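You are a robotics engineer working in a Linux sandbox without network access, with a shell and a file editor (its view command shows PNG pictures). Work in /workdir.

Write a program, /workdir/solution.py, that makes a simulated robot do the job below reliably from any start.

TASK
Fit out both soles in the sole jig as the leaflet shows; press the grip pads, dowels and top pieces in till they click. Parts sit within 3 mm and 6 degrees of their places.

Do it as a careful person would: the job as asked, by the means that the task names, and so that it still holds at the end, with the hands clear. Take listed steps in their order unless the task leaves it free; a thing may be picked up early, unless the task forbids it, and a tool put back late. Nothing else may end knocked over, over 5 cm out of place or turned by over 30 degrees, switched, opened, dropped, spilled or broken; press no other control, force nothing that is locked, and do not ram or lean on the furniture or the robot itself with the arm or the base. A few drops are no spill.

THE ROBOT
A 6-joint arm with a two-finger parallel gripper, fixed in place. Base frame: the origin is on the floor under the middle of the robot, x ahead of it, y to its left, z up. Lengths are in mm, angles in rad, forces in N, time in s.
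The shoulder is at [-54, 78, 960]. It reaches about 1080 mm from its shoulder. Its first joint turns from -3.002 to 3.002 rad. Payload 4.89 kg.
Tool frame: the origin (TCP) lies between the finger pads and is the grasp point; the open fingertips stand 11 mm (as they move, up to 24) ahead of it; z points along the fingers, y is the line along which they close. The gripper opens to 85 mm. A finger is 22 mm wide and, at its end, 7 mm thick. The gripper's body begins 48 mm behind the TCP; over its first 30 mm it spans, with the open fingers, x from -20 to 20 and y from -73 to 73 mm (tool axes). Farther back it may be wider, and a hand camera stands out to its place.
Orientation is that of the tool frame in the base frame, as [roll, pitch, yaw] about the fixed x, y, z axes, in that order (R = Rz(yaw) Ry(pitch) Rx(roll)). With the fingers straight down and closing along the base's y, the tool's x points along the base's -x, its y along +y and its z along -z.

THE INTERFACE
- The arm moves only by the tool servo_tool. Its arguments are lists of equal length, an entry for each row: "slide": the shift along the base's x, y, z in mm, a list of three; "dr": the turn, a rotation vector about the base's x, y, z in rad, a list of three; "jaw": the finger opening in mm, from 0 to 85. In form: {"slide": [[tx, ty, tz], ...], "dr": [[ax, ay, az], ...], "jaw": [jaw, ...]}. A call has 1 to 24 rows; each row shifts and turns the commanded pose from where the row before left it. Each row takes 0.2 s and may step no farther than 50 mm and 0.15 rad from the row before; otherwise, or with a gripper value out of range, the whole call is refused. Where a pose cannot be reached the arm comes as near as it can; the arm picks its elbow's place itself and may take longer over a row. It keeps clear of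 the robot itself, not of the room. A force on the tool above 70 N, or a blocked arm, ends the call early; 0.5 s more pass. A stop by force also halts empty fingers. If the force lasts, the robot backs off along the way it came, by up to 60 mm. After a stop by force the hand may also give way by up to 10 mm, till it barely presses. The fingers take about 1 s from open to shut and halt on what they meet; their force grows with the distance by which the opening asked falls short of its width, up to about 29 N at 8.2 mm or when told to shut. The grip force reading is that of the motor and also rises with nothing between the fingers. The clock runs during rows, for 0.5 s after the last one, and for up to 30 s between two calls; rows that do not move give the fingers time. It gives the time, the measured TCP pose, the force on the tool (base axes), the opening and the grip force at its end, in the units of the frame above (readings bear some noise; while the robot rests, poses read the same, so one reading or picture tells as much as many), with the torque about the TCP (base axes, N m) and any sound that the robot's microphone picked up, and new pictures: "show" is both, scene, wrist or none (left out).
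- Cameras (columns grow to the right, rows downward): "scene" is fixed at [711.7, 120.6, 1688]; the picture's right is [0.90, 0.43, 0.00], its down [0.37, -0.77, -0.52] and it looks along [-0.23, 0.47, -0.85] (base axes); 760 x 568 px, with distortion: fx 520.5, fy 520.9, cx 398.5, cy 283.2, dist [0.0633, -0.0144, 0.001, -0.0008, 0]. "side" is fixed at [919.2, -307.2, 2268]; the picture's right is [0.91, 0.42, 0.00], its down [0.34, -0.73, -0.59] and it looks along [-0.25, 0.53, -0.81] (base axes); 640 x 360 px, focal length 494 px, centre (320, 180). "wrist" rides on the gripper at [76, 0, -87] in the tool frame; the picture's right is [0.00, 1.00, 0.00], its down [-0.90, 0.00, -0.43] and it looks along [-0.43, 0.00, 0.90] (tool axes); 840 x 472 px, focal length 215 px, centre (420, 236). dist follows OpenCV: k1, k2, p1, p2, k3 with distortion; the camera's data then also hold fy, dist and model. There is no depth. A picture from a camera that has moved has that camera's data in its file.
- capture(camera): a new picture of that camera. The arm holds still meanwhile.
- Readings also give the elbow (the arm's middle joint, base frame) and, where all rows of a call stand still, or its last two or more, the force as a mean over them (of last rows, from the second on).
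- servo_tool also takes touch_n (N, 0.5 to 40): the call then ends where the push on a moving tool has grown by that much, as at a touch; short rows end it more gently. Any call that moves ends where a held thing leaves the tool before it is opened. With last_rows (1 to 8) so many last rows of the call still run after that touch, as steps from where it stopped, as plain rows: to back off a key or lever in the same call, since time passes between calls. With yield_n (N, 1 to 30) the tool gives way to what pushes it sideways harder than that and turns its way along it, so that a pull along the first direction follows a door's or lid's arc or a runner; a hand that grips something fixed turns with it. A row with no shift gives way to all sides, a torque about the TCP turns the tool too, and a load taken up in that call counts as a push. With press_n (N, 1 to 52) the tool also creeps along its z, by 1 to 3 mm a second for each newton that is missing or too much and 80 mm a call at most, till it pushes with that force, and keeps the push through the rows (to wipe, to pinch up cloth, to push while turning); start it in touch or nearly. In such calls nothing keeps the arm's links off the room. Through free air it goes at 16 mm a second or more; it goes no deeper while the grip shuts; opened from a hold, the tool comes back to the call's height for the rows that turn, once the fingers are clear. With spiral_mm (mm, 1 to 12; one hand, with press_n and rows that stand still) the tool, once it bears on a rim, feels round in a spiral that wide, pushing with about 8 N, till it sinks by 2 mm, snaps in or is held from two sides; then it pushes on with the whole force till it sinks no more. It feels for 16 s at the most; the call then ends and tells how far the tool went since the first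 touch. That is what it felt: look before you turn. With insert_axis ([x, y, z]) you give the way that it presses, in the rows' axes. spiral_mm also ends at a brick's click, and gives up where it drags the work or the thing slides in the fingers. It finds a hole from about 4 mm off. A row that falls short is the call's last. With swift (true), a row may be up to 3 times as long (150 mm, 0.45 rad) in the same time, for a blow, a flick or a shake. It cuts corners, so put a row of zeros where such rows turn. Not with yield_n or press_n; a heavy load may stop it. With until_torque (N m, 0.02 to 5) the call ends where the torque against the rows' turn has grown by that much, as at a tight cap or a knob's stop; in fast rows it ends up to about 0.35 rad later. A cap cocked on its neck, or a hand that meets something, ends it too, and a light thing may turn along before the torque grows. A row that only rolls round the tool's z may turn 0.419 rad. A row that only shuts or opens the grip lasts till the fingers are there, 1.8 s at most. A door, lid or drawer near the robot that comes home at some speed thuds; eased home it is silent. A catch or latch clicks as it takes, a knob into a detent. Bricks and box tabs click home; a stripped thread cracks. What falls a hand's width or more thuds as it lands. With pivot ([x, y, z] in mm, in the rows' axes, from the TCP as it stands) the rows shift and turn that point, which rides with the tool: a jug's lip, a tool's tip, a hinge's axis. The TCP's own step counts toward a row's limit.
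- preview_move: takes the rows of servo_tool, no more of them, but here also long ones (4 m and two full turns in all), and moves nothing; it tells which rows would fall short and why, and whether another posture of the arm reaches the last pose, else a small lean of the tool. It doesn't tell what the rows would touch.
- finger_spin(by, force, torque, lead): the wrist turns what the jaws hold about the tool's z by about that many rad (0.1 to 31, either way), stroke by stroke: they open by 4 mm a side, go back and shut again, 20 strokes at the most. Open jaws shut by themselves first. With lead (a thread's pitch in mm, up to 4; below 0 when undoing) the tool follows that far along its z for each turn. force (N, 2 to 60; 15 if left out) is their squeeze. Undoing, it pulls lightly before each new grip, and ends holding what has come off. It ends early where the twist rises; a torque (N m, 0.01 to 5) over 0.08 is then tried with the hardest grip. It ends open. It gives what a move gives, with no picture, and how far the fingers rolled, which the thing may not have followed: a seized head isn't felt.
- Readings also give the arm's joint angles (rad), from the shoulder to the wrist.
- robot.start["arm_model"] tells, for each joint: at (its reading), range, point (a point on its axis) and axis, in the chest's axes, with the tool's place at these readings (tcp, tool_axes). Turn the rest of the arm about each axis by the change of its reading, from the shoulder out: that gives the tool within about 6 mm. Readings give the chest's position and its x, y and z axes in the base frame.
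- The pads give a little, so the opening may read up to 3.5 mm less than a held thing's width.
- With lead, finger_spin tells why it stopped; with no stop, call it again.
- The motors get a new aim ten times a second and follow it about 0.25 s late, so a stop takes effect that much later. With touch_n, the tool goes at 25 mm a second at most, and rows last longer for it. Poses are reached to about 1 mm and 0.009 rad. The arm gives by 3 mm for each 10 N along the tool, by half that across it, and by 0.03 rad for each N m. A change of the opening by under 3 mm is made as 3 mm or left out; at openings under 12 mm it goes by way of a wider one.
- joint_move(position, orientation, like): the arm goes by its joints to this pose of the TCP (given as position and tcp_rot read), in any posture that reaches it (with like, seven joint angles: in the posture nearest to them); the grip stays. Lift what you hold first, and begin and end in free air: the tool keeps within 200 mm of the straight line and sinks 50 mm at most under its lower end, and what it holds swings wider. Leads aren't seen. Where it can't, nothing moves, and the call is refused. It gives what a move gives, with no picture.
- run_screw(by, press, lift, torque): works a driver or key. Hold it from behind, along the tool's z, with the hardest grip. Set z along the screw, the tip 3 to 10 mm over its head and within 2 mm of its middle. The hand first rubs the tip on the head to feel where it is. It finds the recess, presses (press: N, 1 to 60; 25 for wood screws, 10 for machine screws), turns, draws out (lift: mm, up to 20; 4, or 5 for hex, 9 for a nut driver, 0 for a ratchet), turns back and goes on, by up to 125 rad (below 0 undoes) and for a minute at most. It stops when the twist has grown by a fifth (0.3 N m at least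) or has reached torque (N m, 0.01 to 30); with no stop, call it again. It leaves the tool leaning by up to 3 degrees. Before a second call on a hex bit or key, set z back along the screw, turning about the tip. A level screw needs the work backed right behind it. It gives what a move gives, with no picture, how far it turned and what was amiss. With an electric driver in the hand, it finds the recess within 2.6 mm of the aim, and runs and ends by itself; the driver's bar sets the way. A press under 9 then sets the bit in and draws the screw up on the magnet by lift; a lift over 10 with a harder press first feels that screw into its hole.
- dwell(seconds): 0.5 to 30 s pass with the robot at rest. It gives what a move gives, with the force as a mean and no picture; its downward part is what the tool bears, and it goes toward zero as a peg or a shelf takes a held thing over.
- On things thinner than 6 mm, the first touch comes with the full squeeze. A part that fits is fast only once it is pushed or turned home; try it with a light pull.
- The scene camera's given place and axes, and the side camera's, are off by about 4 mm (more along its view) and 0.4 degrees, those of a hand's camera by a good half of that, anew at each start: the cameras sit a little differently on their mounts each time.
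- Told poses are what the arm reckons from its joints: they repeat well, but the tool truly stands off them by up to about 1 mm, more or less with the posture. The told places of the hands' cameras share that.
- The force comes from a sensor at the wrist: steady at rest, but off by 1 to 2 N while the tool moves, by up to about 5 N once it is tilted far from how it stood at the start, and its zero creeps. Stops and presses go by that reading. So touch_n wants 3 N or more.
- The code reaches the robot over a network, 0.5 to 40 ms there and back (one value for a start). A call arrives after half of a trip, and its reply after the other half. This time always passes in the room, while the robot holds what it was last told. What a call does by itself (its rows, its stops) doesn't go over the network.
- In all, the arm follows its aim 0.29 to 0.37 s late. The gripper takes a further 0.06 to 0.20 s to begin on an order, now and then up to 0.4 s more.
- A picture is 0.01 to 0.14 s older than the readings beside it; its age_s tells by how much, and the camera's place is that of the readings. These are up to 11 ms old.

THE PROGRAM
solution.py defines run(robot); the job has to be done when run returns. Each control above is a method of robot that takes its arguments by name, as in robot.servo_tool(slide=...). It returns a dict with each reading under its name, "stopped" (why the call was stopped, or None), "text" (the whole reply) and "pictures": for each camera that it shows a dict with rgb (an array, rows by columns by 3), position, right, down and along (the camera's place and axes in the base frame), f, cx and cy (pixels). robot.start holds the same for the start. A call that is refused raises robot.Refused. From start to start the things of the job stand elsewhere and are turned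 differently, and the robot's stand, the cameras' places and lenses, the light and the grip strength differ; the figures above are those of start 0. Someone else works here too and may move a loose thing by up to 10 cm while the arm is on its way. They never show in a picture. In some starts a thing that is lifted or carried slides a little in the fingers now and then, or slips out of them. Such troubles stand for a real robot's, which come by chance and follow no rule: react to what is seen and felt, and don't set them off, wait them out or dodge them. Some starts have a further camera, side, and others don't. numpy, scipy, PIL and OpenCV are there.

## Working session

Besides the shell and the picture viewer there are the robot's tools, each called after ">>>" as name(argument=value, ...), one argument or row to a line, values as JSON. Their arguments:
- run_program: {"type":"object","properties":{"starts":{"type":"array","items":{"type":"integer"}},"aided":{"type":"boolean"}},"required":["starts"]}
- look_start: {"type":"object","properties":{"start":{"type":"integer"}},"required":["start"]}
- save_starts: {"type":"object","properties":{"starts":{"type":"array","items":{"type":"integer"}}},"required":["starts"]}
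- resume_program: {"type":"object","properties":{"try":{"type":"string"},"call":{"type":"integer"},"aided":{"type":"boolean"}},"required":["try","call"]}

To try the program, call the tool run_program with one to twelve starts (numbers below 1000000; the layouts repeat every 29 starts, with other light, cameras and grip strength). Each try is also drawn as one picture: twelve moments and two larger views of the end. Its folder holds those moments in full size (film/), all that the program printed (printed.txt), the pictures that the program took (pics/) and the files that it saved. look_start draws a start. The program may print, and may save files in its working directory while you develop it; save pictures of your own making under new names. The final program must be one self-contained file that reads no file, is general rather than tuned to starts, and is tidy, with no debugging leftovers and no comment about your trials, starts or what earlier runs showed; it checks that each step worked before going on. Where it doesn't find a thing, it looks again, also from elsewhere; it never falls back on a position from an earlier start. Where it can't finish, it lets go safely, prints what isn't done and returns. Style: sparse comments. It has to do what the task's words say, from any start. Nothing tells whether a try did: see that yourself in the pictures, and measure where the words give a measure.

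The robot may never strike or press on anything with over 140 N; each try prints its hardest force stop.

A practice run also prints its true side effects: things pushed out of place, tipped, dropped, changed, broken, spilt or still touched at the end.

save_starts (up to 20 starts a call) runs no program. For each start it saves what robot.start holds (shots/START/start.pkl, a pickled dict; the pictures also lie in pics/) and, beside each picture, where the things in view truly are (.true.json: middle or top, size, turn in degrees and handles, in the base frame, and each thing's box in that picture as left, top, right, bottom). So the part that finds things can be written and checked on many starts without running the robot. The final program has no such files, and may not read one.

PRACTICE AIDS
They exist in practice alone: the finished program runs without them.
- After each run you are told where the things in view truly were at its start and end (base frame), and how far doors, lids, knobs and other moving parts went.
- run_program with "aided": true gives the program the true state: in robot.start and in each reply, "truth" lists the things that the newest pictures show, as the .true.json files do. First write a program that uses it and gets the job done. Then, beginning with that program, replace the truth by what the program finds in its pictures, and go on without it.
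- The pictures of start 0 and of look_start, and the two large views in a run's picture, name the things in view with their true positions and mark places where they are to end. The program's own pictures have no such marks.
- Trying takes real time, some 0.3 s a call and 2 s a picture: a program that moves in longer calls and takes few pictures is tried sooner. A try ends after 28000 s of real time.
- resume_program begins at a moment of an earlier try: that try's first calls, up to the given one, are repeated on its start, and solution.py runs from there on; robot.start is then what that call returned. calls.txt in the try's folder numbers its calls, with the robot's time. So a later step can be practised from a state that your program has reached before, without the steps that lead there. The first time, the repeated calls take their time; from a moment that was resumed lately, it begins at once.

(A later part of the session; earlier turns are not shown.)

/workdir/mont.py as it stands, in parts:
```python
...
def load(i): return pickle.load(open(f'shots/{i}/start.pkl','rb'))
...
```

View /workdir/v/m0.png

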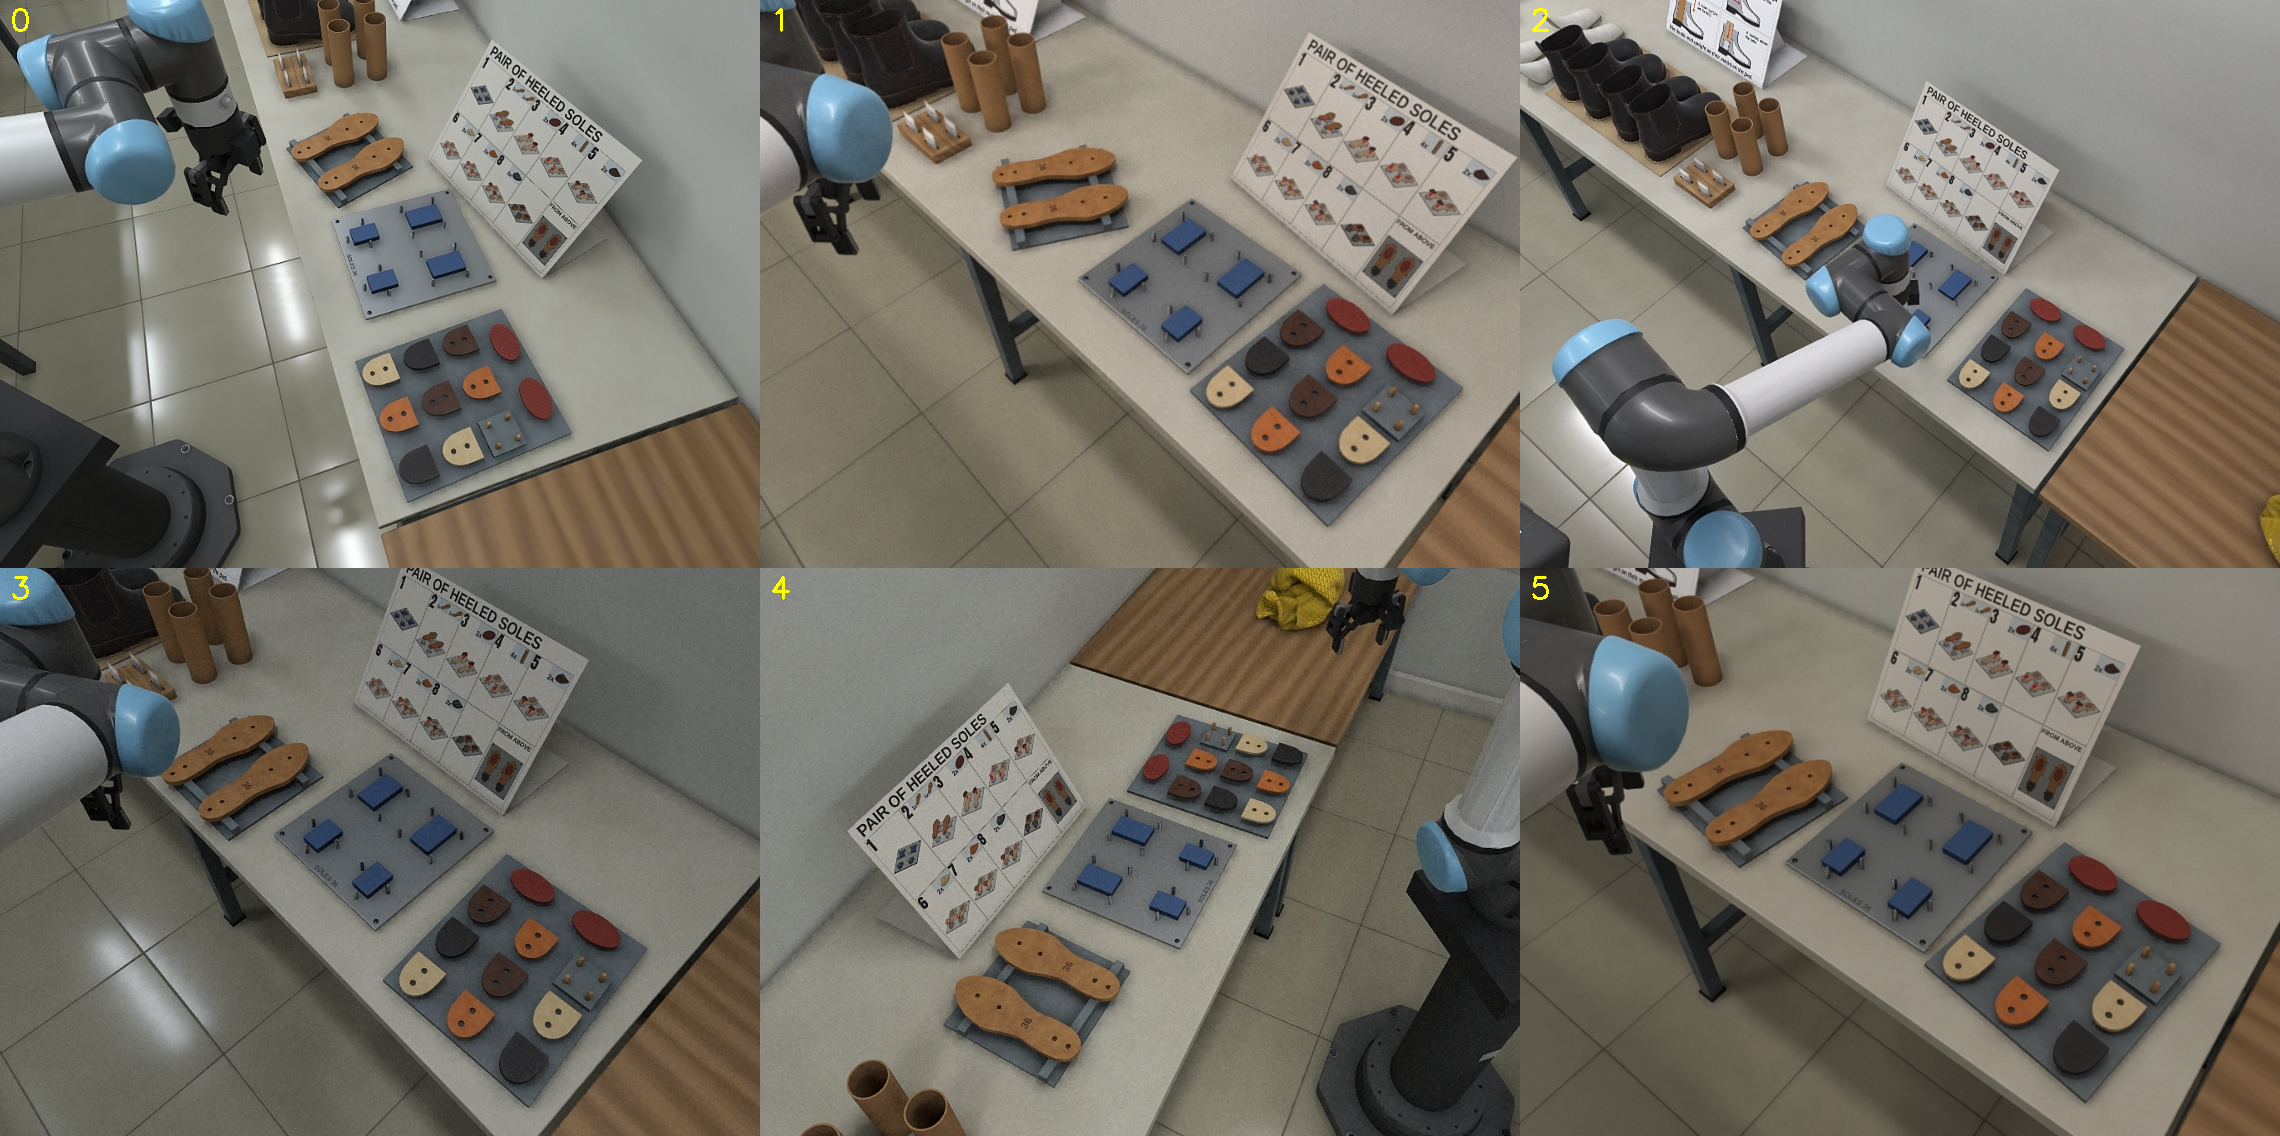

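View /workdir/v/m6.png

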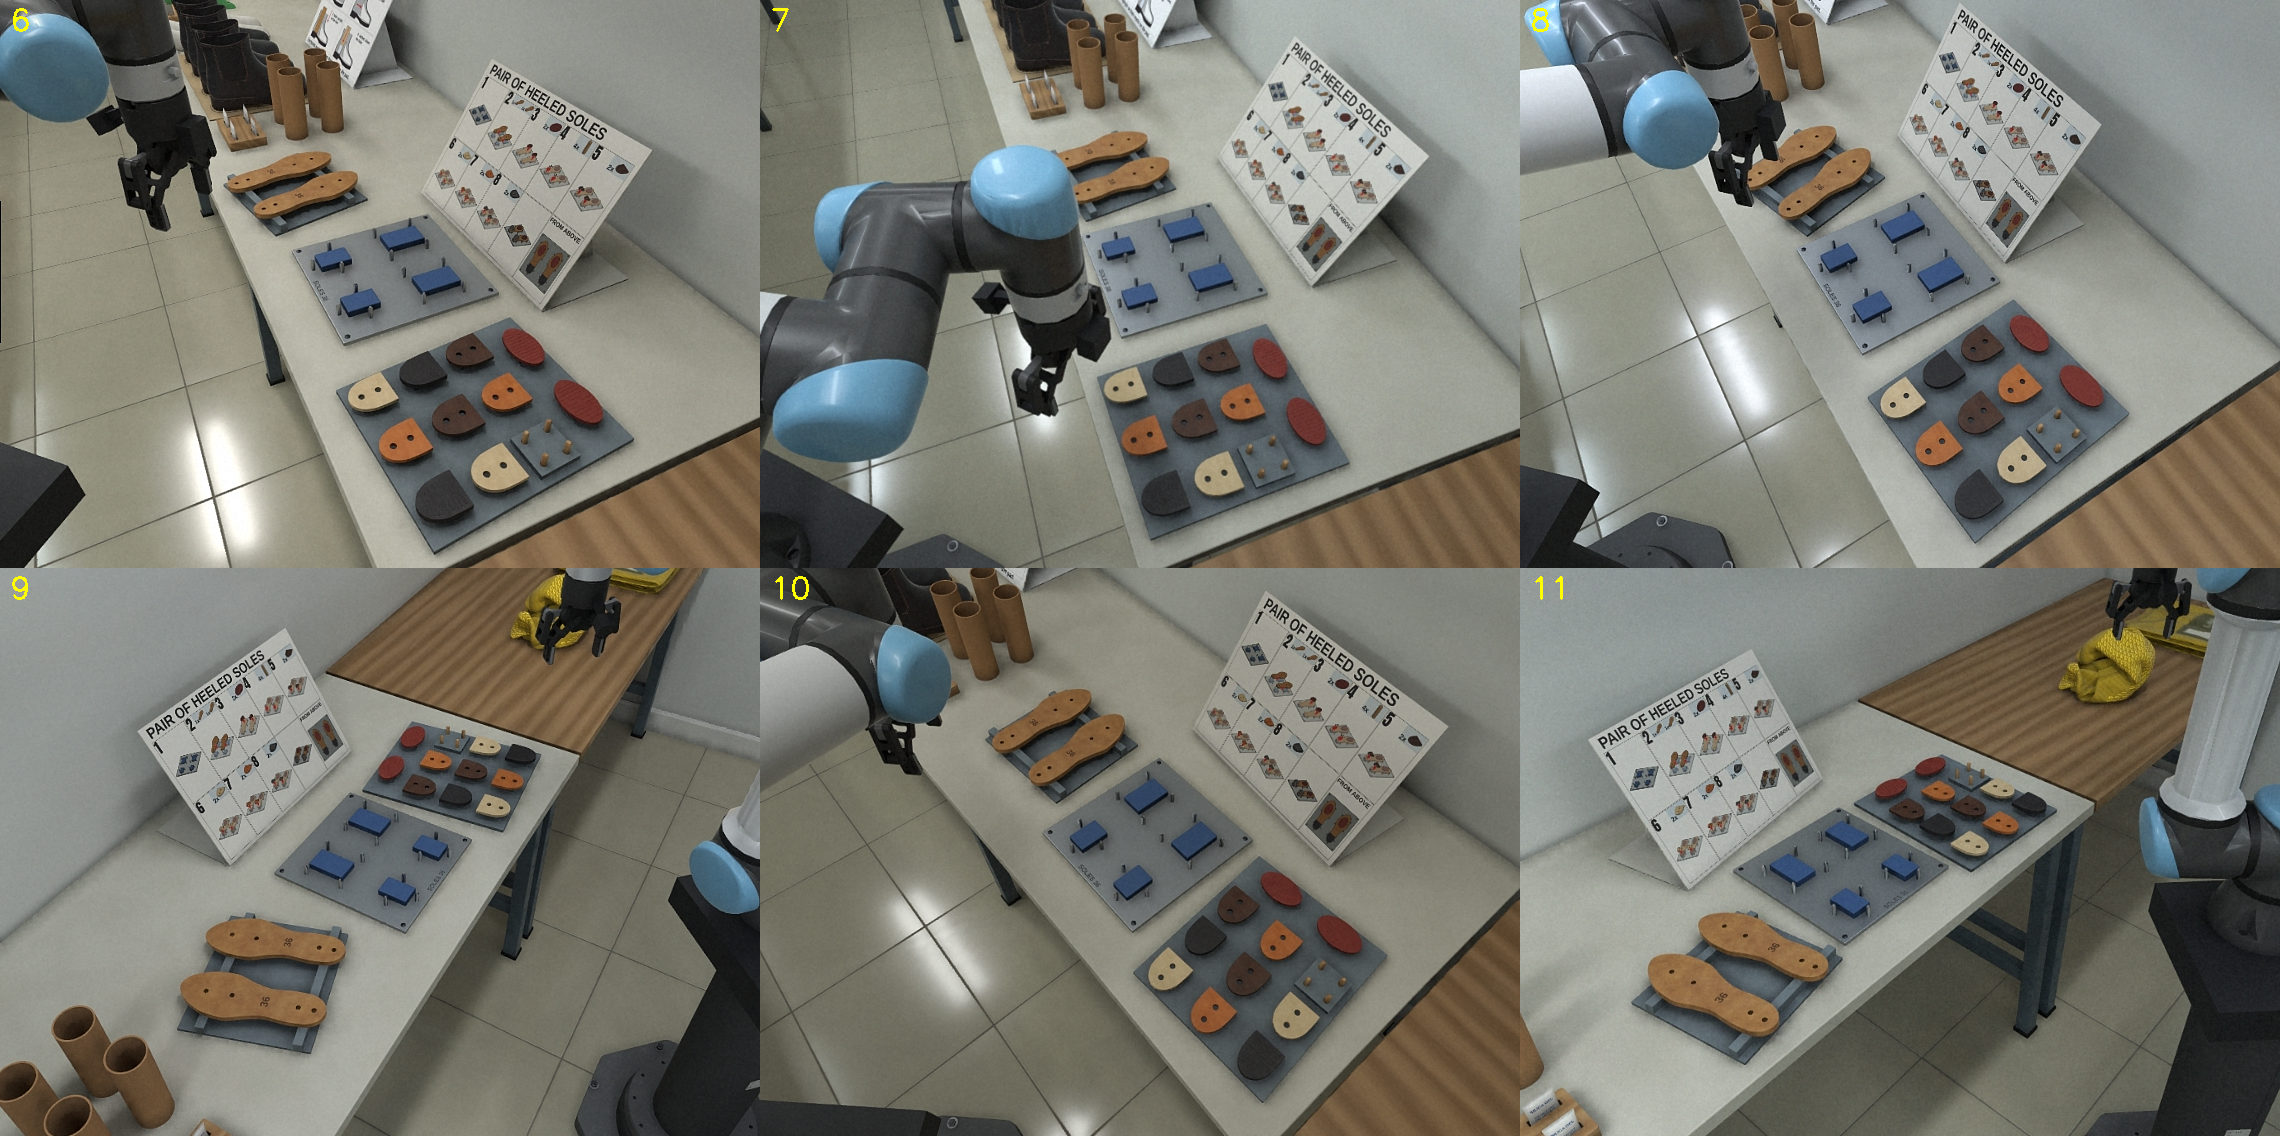

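View /workdir/v/m12.png

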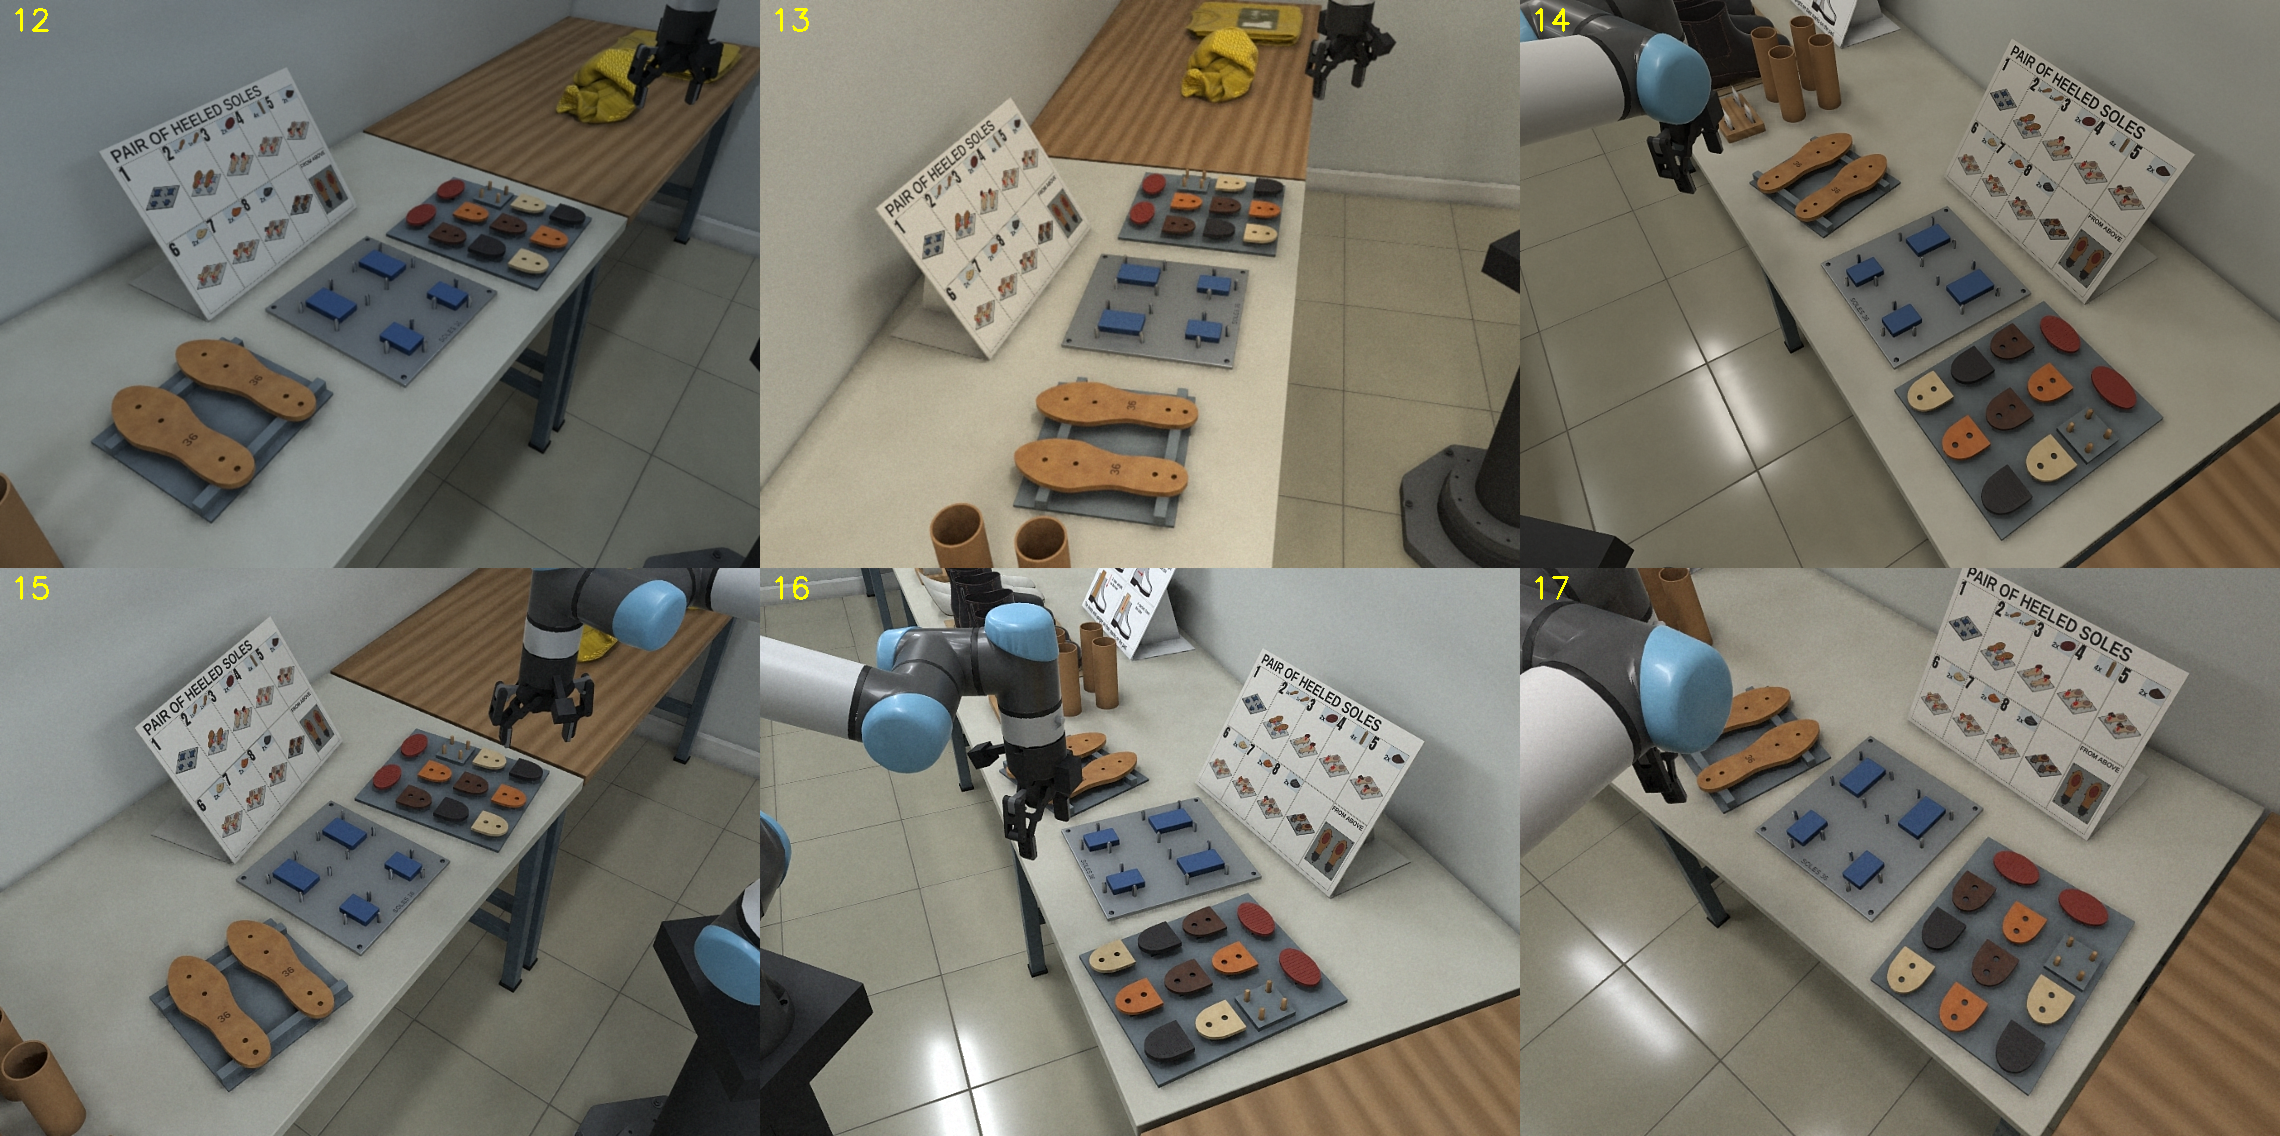

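```bash
cd /workdir; cat > tr.py <<'E'
import json,numpy as np
for i in range(29):
    th={}
    allt=[]
    for c in ['scene','side','wrist']:
        for t in json.load(open(f'shots/{i}/pics/000_{c}.true.json'))['things']:
            key=(t['name'],tuple(t['centre']))
            if key not in th: th[key]=t
    T=list(th.values())
    lifts=[t for t in T if 'lift' in t['name']]
    yaw=lifts[0]['yaw']
    soles=[(t['name'][0],t['centre'],t['yaw'],t['size']) for t in T if 'sole' in t['name']]
    tray=[t for t in T if 'sole' not in t['name']]
    c=np.mean([t['centre'] for t in tray],0)
    print(i,len(T),c.round(),sorted(set(t['yaw'] for t in lifts)),soles)
    if i<3:
        a=np.radians(yaw);R=np.array([[np.cos(a),np.sin(a)],[-np.sin(a),np.cos(a)]])
        for t in sorted(tray,key=lambda t:t['name']): print('    ',t['name'],(R@(np.array(t['centre'])-c)[:2]).round(1),t['size'],t['foot_top_z'],t['yaw'])
print(set(k for t in T for k in t))
E
python3 tr.py
```

```text
0 16 [681. 458. 763.] [48.0] [('l', [239.0, 892.0, 767.0], 63.0, [245.0, 82.0, 10.0]), ('r', [134.0, 945.0, 767.0], 63.0, [245.0, 82.0, 10.0])]
     dark heel lift [-41.5  19.6] [64.0, 57.0, 6.0] [760.0, 766.0] 48.0
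     dark heel lift [ 41.2 111.5] [64.0, 57.0, 6.0] [760.0, 766.0] 48.0
     grip pad [125.2  79.5] [80.0, 50.0, 12.0] [754.0, 766.0] -42.0
     grip pad [124.6 -40.8] [80.0, 50.0, 12.0] [754.0, 766.0] -42.0
     heel dowel [ 21.3 -53.1] [8.0, 8.0, 29.0] [748.0, 777.0] -42.0
     heel dowel [ 59.5 -53.7] [8.0, 8.0, 29.0] [748.0, 777.0] -42.0
     heel dowel [ 20.7 -91.3] [8.0, 8.0, 29.0] [748.0, 777.0] -42.0
     heel dowel [ 58.9 -91.9] [8.0, 8.0, 29.0] [748.0, 777.0] -42.0
     pale heel lift [-122.3  112.3] [63.0, 56.0, 6.0] [760.0, 766.0] 48.0
     pale heel lift [-41.3 -71.8] [63.0, 56.0, 6.0] [760.0, 766.0] 48.0
     rubber top piece [-123.4  -71.7] [62.0, 55.0, 9.0] [760.0, 769.0] 48.0
     rubber top piece [-40.9 111.6] [62.0, 55.0, 9.0] [760.0, 769.0] 48.0
     tan heel lift [40.7 19.5] [62.0, 55.0, 6.0] [760.0, 766.0] 48.0
     tan heel lift [-122.8   20.3] [62.0, 55.0, 6.0] [760.0, 766.0] 48.0
1 16 [694. 391. 763.] [42.0] [('l', [246.0, 777.0, 767.0], 16.0, [245.0, 82.0, 10.0]), ('r', [213.0, 890.0, 767.0], 16.0, [245.0, 82.0, 10.0])]
     dark heel lift [-41.2  20. ] [64.0, 57.0, 6.0] [760.0, 766.0] 42.0
     dark heel lift [ 41.1 111.4] [64.0, 57.0, 6.0] [760.0, 766.0] 42.0
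     grip pad [124.9  79. ] [80.0, 50.0, 12.0] [754.0, 766.0] -48.0
     grip pad [124.8 -40.7] [80.0, 50.0, 12.0] [754.0, 766.0] -48.0
     heel dowel [ 21.4 -53.9] [8.0, 8.0, 29.0] [748.0, 777.0] -48.0
     heel dowel [ 59.6 -53.3] [8.0, 8.0, 29.0] [748.0, 777.0] -48.0
     heel dowel [ 21.3 -91.4] [8.0, 8.0, 29.0] [748.0, 777.0] -48.0
     heel dowel [ 58.8 -91.6] [8.0, 8.0, 29.0] [748.0, 777.0] -48.0
     pale heel lift [-122.5  112. ] [63.0, 56.0, 6.0] [760.0, 766.0] 42.0
     pale heel lift [-42.  -72.1] [63.0, 56.0, 6.0] [760.0, 766.0] 42.0
     rubber top piece [-123.5  -71.4] [62.0, 55.0, 9.0] [760.0, 769.0] 42.0
     rubber top piece [-40.4 112.1] [62.0, 55.0, 9.0] [760.0, 769.0] 42.0
     tan heel lift [40.9 20. ] [62.0, 55.0, 6.0] [760.0, 766.0] 42.0
     tan heel lift [-123.3   19.9] [62.0, 55.0, 6.0] [760.0, 766.0] 42.0
2 16 [703. 411. 763.] [46.0] [('l', [214.0, 827.0, 767.0], 41.0, [245.0, 82.0, 10.0]), ('r', [136.0, 916.0, 767.0], 41.0, [245.0, 82.0, 10.0])]
     dark heel lift [-41.4  20.1] [64.0, 57.0, 6.0] [760.0, 766.0] 46.0
     dark heel lift [ 40.8 112. ] [64.0, 57.0, 6.0] [760.0, 766.0] 46.0
     grip pad [124.4  80.1] [80.0, 50.0, 12.0] [754.0, 766.0] -44.0
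     grip pad [125.1 -40.1] [80.0, 50.0, 12.0] [754.0, 766.0] -44.0
     heel dowel [ 22.4 -53.2] [8.0, 8.0, 29.0] [748.0, 777.0] -44.0
     heel dowel [ 59.8 -53.1] [8.0, 8.0, 29.0] [748.0, 777.0] -44.0
     heel dowel [ 21.7 -91.4] [8.0, 8.0, 29.0] [748.0, 777.0] -44.0
     heel dowel [ 59.9 -90.6] [8.0, 8.0, 29.0] [748.0, 777.0] -44.0
     pale heel lift [-124.   111.3] [63.0, 56.0, 6.0] [760.0, 766.0] 46.0
     pale heel lift [-40.9 -72.6] [63.0, 56.0, 6.0] [760.0, 766.0] 46.0
     rubber top piece [-123.   -72.6] [62.0, 55.0, 9.0] [760.0, 769.0] 46.0
     rubber top piece [-42.  111.3] [62.0, 55.0, 9.0] [760.0, 769.0] 46.0
     tan heel lift [40.6 20.1] [62.0, 55.0, 6.0] [760.0, 766.0] 46.0
     tan heel lift [-123.5   18.7] [62.0, 55.0, 6.0] [760.0, 766.0] 46.0
3 16 [600. 397. 763.] [49.0] [('l', [133.0, 764.0, 767.0], 45.0, [245.0, 82.0, 10.0]), ('r', [49.0, 847.0, 767.0], 45.0, [245.0, 82.0, 10.0])]
4 16 [583. 335. 763.] [47.0] [('l', [204.0, 802.0, 767.0], 42.0, [245.0, 82.0, 10.0]), ('r', [125.0, 889.0, 767.0], 42.0, [245.0, 82.0, 10.0])]
5 16 [688. 455. 763.] [38.0] [('l', [266.0, 807.0, 767.0], 37.0, [245.0, 82.0, 10.0]), ('r', [195.0, 901.0, 767.0], 37.0, [245.0, 82.0, 10.0])]
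6 16 [613. 393. 763.] [49.0] [('l', [133.0, 818.0, 767.0], 57.0, [245.0, 82.0, 10.0]), ('r', [34.0, 882.0, 767.0], 57.0, [245.0, 82.0, 10.0])]
7 16 [515. 448. 763.] [45.0] [('l', [110.0, 893.0, 767.0], 53.0, [245.0, 82.0, 10.0]), ('r', [16.0, 964.0, 767.0], 53.0, [245.0, 82.0, 10.0])]
8 16 [722. 378. 763.] [50.0] [('l', [292.0, 784.0, 767.0], 61.0, [245.0, 82.0, 10.0]), ('r', [188.0, 841.0, 767.0], 61.0, [245.0, 82.0, 10.0])]
9 16 [627. 386. 763.] [51.0] [('l', [232.0, 845.0, 767.0], 63.0, [245.0, 82.0, 10.0]), ('r', [127.0, 898.0, 767.0], 63.0, [245.0, 82.0, 10.0])]
10 16 [629. 376. 763.] [49.0] [('l', [253.0, 817.0, 767.0], 49.0, [245.0, 82.0, 10.0]), ('r', [164.0, 894.0, 767.0], 49.0, [245.0, 82.0, 10.0])]
11 16 [501. 418. 763.] [43.0] [('l', [89.0, 785.0, 767.0], 55.0, [245.0, 82.0, 10.0]), ('r', [-8.0, 852.0, 767.0], 55.0, [245.0, 82.0, 10.0])]
12 16 [582. 410. 763.] [48.0] [('l', [208.0, 883.0, 767.0], 49.0, [245.0, 82.0, 10.0]), ('r', [119.0, 960.0, 767.0], 49.0, [245.0, 82.0, 10.0])]
13 16 [632. 426. 763.] [45.0] [('l', [225.0, 901.0, 767.0], 47.0, [245.0, 82.0, 10.0]), ('r', [139.0, 982.0, 767.0], 47.0, [245.0, 82.0, 10.0])]
14 16 [666. 434. 763.] [46.0] [('l', [234.0, 850.0, 767.0], 60.0, [245.0, 82.0, 10.0]), ('r', [132.0, 910.0, 767.0], 60.0, [245.0, 82.0, 10.0])]
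15 16 [630. 366. 763.] [53.0] [('l', [193.0, 753.0, 767.0], 34.0, [245.0, 82.0, 10.0]), ('r', [127.0, 850.0, 767.0], 34.0, [245.0, 82.0, 10.0])]
16 16 [614. 361. 763.] [50.0] [('l', [194.0, 781.0, 767.0], 64.0, [245.0, 82.0, 10.0]), ('r', [88.0, 833.0, 767.0], 64.0, [245.0, 82.0, 10.0])]
17 16 [580. 387. 763.] [49.0] [('l', [183.0, 808.0, 767.0], 32.0, [245.0, 82.0, 10.0]), ('r', [121.0, 908.0, 767.0], 32.0, [245.0, 82.0, 10.0])]
18 16 [627. 408. 763.] [46.0] [('l', [214.0, 843.0, 767.0], 56.0, [245.0, 82.0, 10.0]), ('r', [117.0, 909.0, 767.0], 56.0, [245.0, 82.0, 10.0])]
19 16 [601. 429. 763.] [47.0] [('l', [186.0, 875.0, 767.0], 30.0, [245.0, 82.0, 10.0]), ('r', [127.0, 977.0, 767.0], 30.0, [245.0, 82.0, 10.0])]
20 16 [532. 374. 763.] [39.0] [('l', [115.0, 743.0, 767.0], 43.0, [245.0, 82.0, 10.0]), ('r', [36.0, 830.0, 767.0], 43.0, [245.0, 82.0, 10.0])]
21 16 [566. 392. 763.] [50.0] [('l', [149.0, 831.0, 767.0], 72.0, [245.0, 82.0, 10.0]), ('r', [37.0, 867.0, 767.0], 72.0, [245.0, 82.0, 10.0])]
22 16 [579. 385. 763.] [41.0] [('l', [135.0, 810.0, 767.0], 41.0, [245.0, 82.0, 10.0]), ('r', [58.0, 899.0, 767.0], 41.0, [245.0, 82.0, 10.0])]
23 16 [660. 510. 763.] [42.0] [('l', [198.0, 888.0, 767.0], 31.0, [245.0, 82.0, 10.0]), ('r', [138.0, 989.0, 767.0], 31.0, [245.0, 82.0, 10.0])]
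24 16 [650. 390. 763.] [39.0] [('l', [220.0, 762.0, 767.0], 49.0, [245.0, 82.0, 10.0]), ('r', [131.0, 840.0, 767.0], 49.0, [245.0, 82.0, 10.0])]
25 16 [591. 477. 763.] [35.0] [('l', [193.0, 926.0, 767.0], 66.0, [245.0, 82.0, 10.0]), ('r', [85.0, 974.0, 767.0], 66.0, [245.0, 82.0, 10.0])]
26 16 [669. 392. 763.] [41.0] [('l', [236.0, 841.0, 767.0], 59.0, [245.0, 82.0, 10.0]), ('r', [135.0, 901.0, 767.0], 59.0, [245.0, 82.0, 10.0])]
27 16 [667. 438. 763.] [41.0] [('l', [297.0, 844.0, 767.0], 43.0, [245.0, 82.0, 10.0]), ('r', [216.0, 930.0, 767.0], 43.0, [245.0, 82.0, 10.0])]
28 16 [638. 474. 763.] [46.0] [('l', [197.0, 801.0, 767.0], 45.0, [245.0, 82.0, 10.0]), ('r', [114.0, 885.0, 767.0], 45.0, [245.0, 82.0, 10.0])]
{'box', 'name', 'tilt', 'size', 'foot_top_z', 'yaw', 'centre'}
```

View /workdir/v/m18.png

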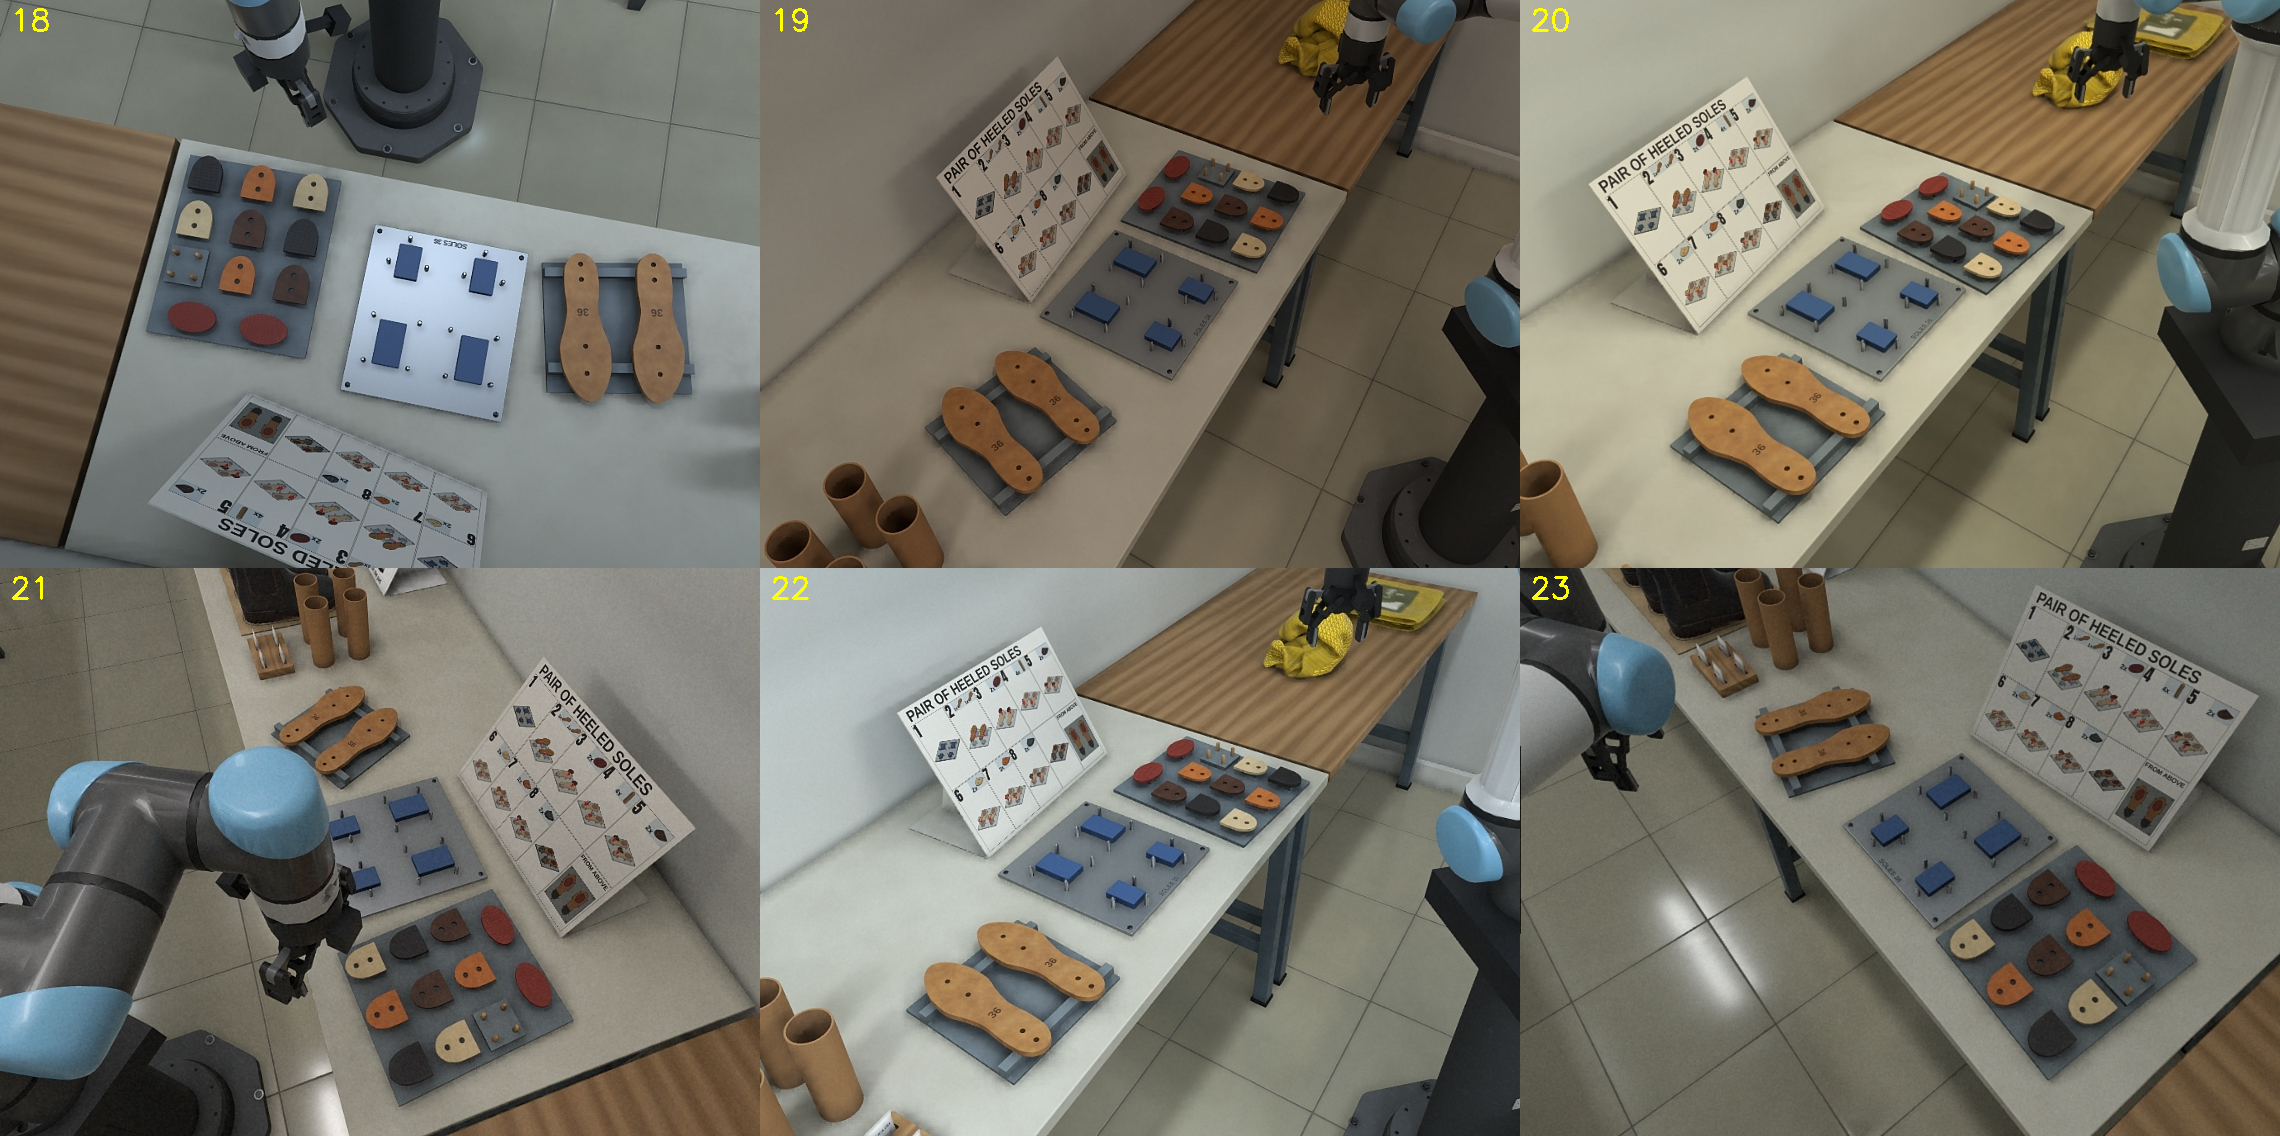

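View /workdir/v/m24.png

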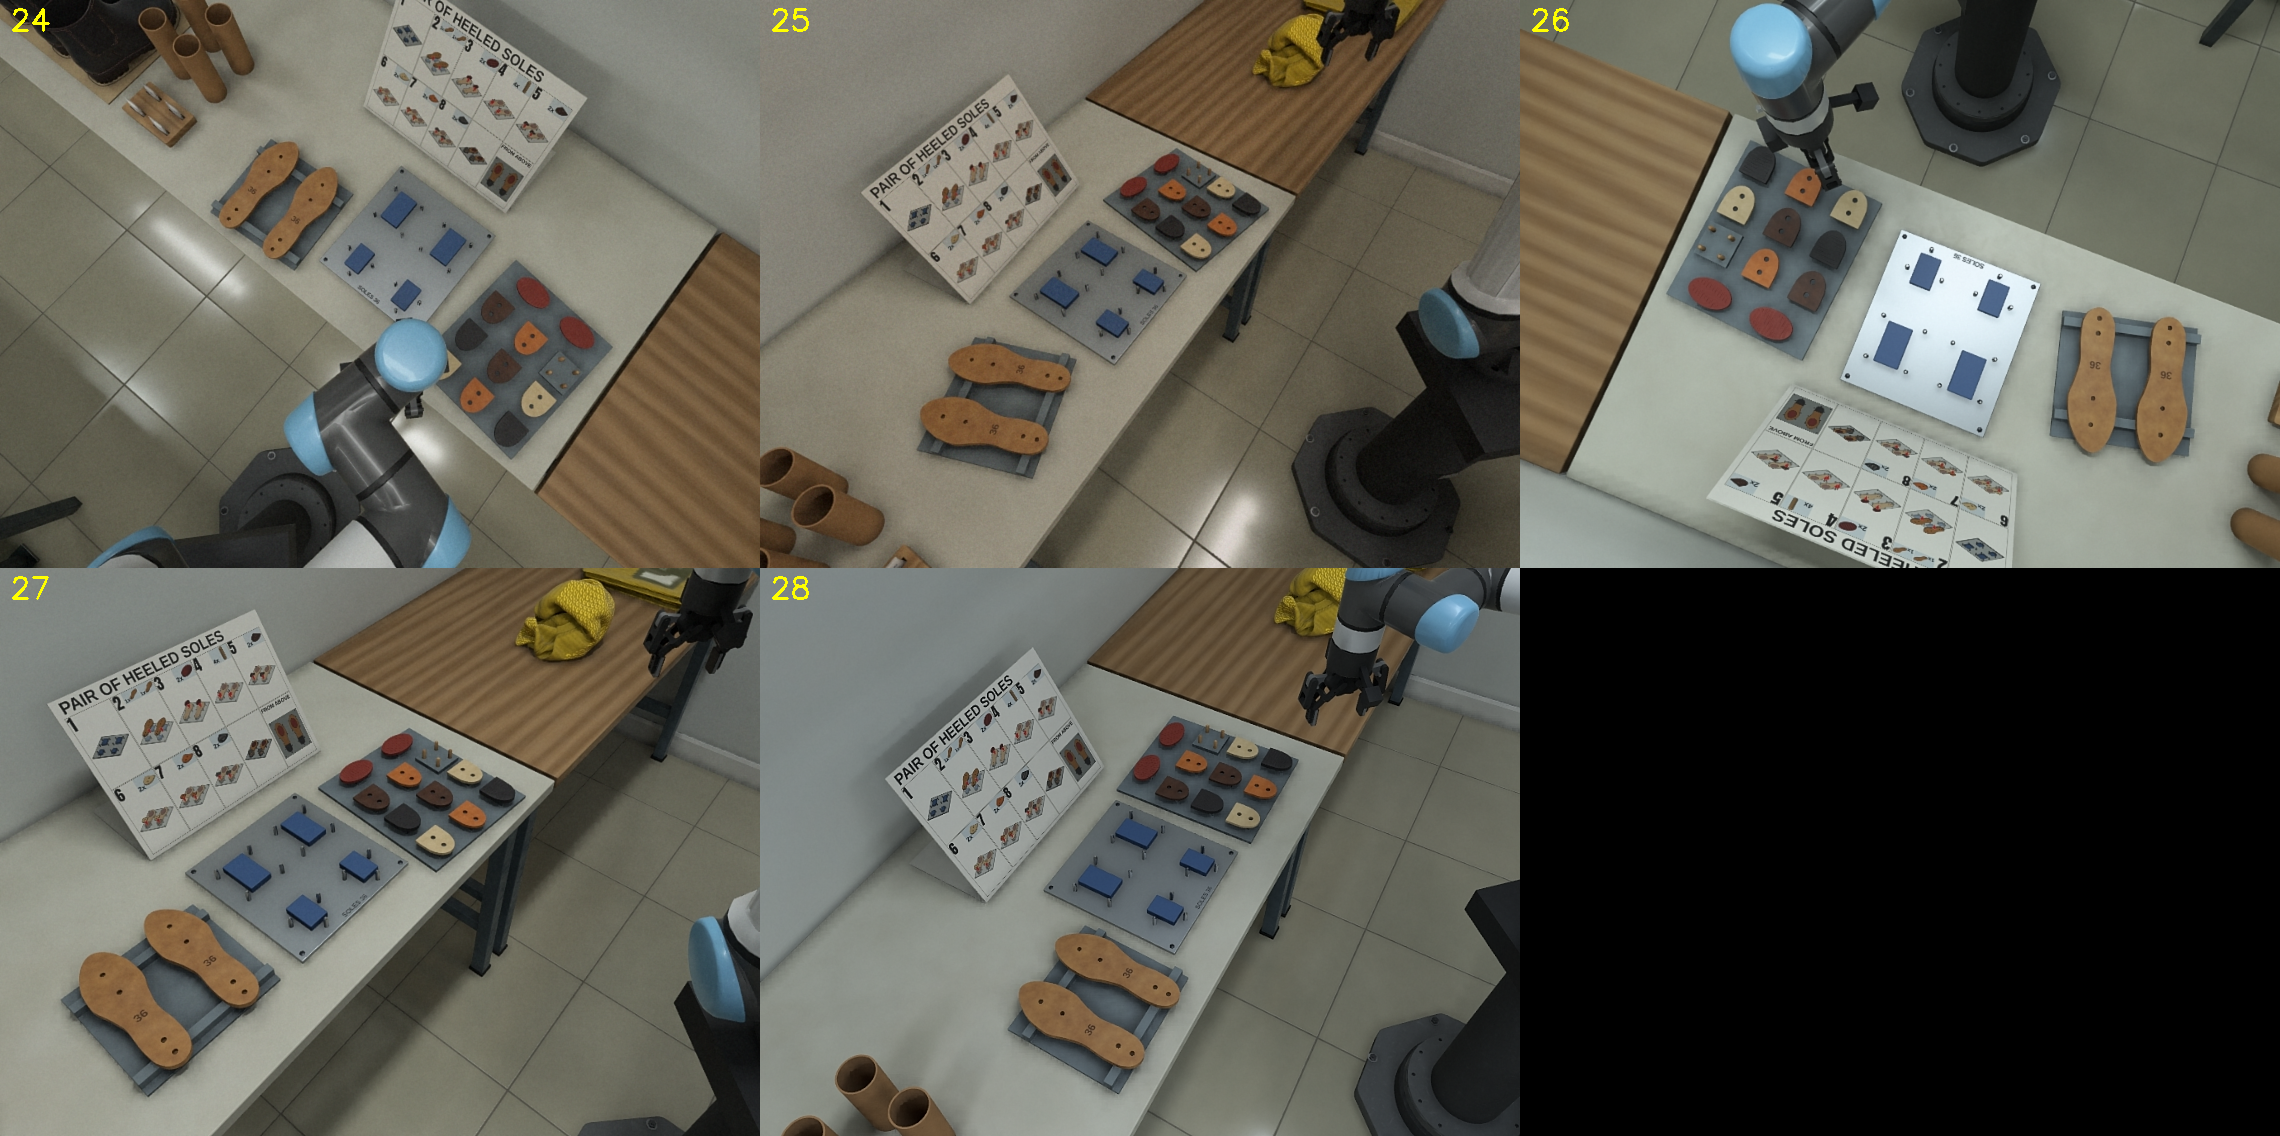

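```bash
cd /workdir; cat > dev.py <<'E'
import pickle, json, numpy as np, cv2
def load(i): return pickle.load(open(f'/workdir/shots/{i}/start.pkl','rb'))
def ray(p,uv):
    uv=np.array(uv,float).reshape(-1,2)
    K=np.array([[p['f'],0,p['cx']],[0,p.get('fy',p['f']),p['cy']],[0,0,1]])
    d=np.array(p.get('dist',np.zeros(5)),float)
    n=cv2.undistortPoints(uv.reshape(-1,1,2),K,d).reshape(-1,2)
    return n[:,:1]*np.array(p['right'])+n[:,1:]*np.array(p['down'])+np.array(p['along'])
def onz(p,uv,z):
    r=ray(p,uv); o=np.array(p['position'])
    return o+r*((z-o[2])/r[:,2])[:,None]
def tri(ps,uvs):
    A=np.zeros((3,3));b=np.zeros(3)
    for p,uv in zip(ps,uvs):
        r=ray(p,uv)[0];r/=np.linalg.norm(r);M=np.eye(3)-np.outer(r,r);A+=M;b+=M@np.array(p['position'])
    return np.linalg.solve(A,b)
def pic(path):
    p=json.load(open(path+'.json'));p['rgb']=cv2.imread(path+'.png')[...,::-1].copy()
    for k in ['position','right','down','along']: p[k]=np.array(p[k])
    return p
E
python3 -c "
from dev import *
s=load(0)['pictures']
sc,w,si=s['scene'],s['wrist'],s['side']
print(onz(sc,[(544,277),(429,160)],740))
print(tri([sc,w],[(429,160),(650,235)]))
print(tri([sc,si],[(491,40),(365,57)]),tri([sc,si],[(642,160),(440,117)]))
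print(onz(sc,[(365,234),(382,280),(423,216),(446,263)],760))
print(tri([sc,w],[(365,234),(521,223)]),tri([sc,w],[(423,216),(558,263)]))
"
```

```text
[[734.27878609 791.27101014 740.        ]
 [373.16770321 997.86490436 740.        ]]
[ 368.92242397 1009.06280836  729.8758795 ]
[ 440.157507   1131.15015627 1000.50394825] [ 800.94204794  913.16185874 1020.7727253 ]
[[343.52709686 713.71430905 760.        ]
 [431.18106979 623.03290157 760.        ]
 [438.39803185 815.64992401 760.        ]
 [535.32474953 720.65006589 760.        ]]
[337.11225329 720.91282368 743.47458825] [434.03346814 824.43176766 743.38197284]
```

```bash
cd /workdir; cat > mv.py <<'E'
import numpy as np, pickle
from scipy.spatial.transform import Rotation as Rot
class Arm:
    def __init__(s,robot):
        s.r=robot; s.last=robot.start; s.jaw=85.; s.log=[]
    @property
    def p(s): return np.array(s.last['position'],float)
    @property
    def R(s): return Rot.from_euler('xyz',s.last['tcp_rot']).as_matrix()
    def servo(s,**k):
        k.setdefault('show','none')
        s.last=s.r.servo_tool(**k); return s.last
    def go(s,p,R=None,jaw=None,step=45,**k):
        if jaw is not None: s.jaw=jaw
        d=np.array(p,float)-s.p
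        w=np.zeros(3) if R is None else Rot.from_matrix(R@s.R.T).as_rotvec()
        n=int(max(1,np.ceil(np.linalg.norm(d)/step),np.ceil(np.linalg.norm(w)/.14)))
        left=n
        while left>0:
            m=min(24,left); left-=m
            s.servo(slide=[(d/n).tolist()]*m,dr=[(w/n).tolist()]*m,jaw=[s.jaw]*m,**k)
        return s.last
    def snap(s,name,cam='wrist'):
        o=s.r.capture(camera=cam)
        p=o['pictures'][cam]
        pickle.dump(dict(p,tcp=s.p,R=s.R,truth=o.get('truth'),text=o['text']),open(name+'.pkl','wb'))
        return p
def down(yaw,pitch=0):
    f=np.array([np.cos(yaw),np.sin(yaw),0]);u=np.array([0,0,1.])
    z=-u*np.cos(pitch)+f*np.sin(pitch); x=-f*np.cos(pitch)-u*np.sin(pitch)
    return np.c_[x,np.cross(z,x),z]
E
cat mv.py > solution.py; cat >> solution.py <<'E'
def run(robot):
    a=Arm(robot)
    y=np.radians(46)
    print(a.go([430,700,950],down(y))['text'])
    a.snap('jig_hi')
    print(a.go([420,700,830],down(y))['text'])
    a.snap('jig_lo')
    a.go([420,700,950],down(y))
    # leaflet, tool x up
    BL=np.array([371,1003,735.]);BR=np.array([737,795,735.]);TL=np.array([440,1131,1005.])
    ex=(BR-BL)/np.linalg.norm(BR-BL);ey=TL-BL;ey-=ex*(ey@ex);ey/=np.linalg.norm(ey);n=np.cross(ex,ey)
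    z=-n;x=-ey
    R=np.c_[x,np.cross(z,x),z]
    print(R,n)
    ylf=np.arctan2(z[1],z[0])
    R=down(ylf,np.radians(40))
    print(robot.preview_move(slide=[[0,0,0]],dr=[[0,0,0]],jaw=[85])['text'])
    for k,(u,v) in enumerate([(120,200),(210,200),(330,200),(330,90),(210,90),(90,90)]):
        c=BL+ex*u+ey*v
        along=R@np.array([-.43,0,.9])
        cam=c-along*165
        p=cam-R@np.array([76,0,-87])
        p[2]=max(p[2],830)
        print(p)
        print(a.go(p,R,touch_n=10)['text'])
        a.snap(f'leaf{k}')
    a.go([420,700,950],down(y))
    a.go([660,440,950],down(np.radians(48)));a.snap('tray_hi')
    a.go([660,440,840],down(np.radians(48)));a.snap('tray_lo')
    a.go([660,440,950],down(np.radians(48)))
    a.go([186,918,950],down(np.radians(63)));a.snap('rack_hi')
    a.go([186,918,850],down(np.radians(63)));a.snap('rack_lo')
    a.snap('sc','scene')
E
```

```text
(no output)
```

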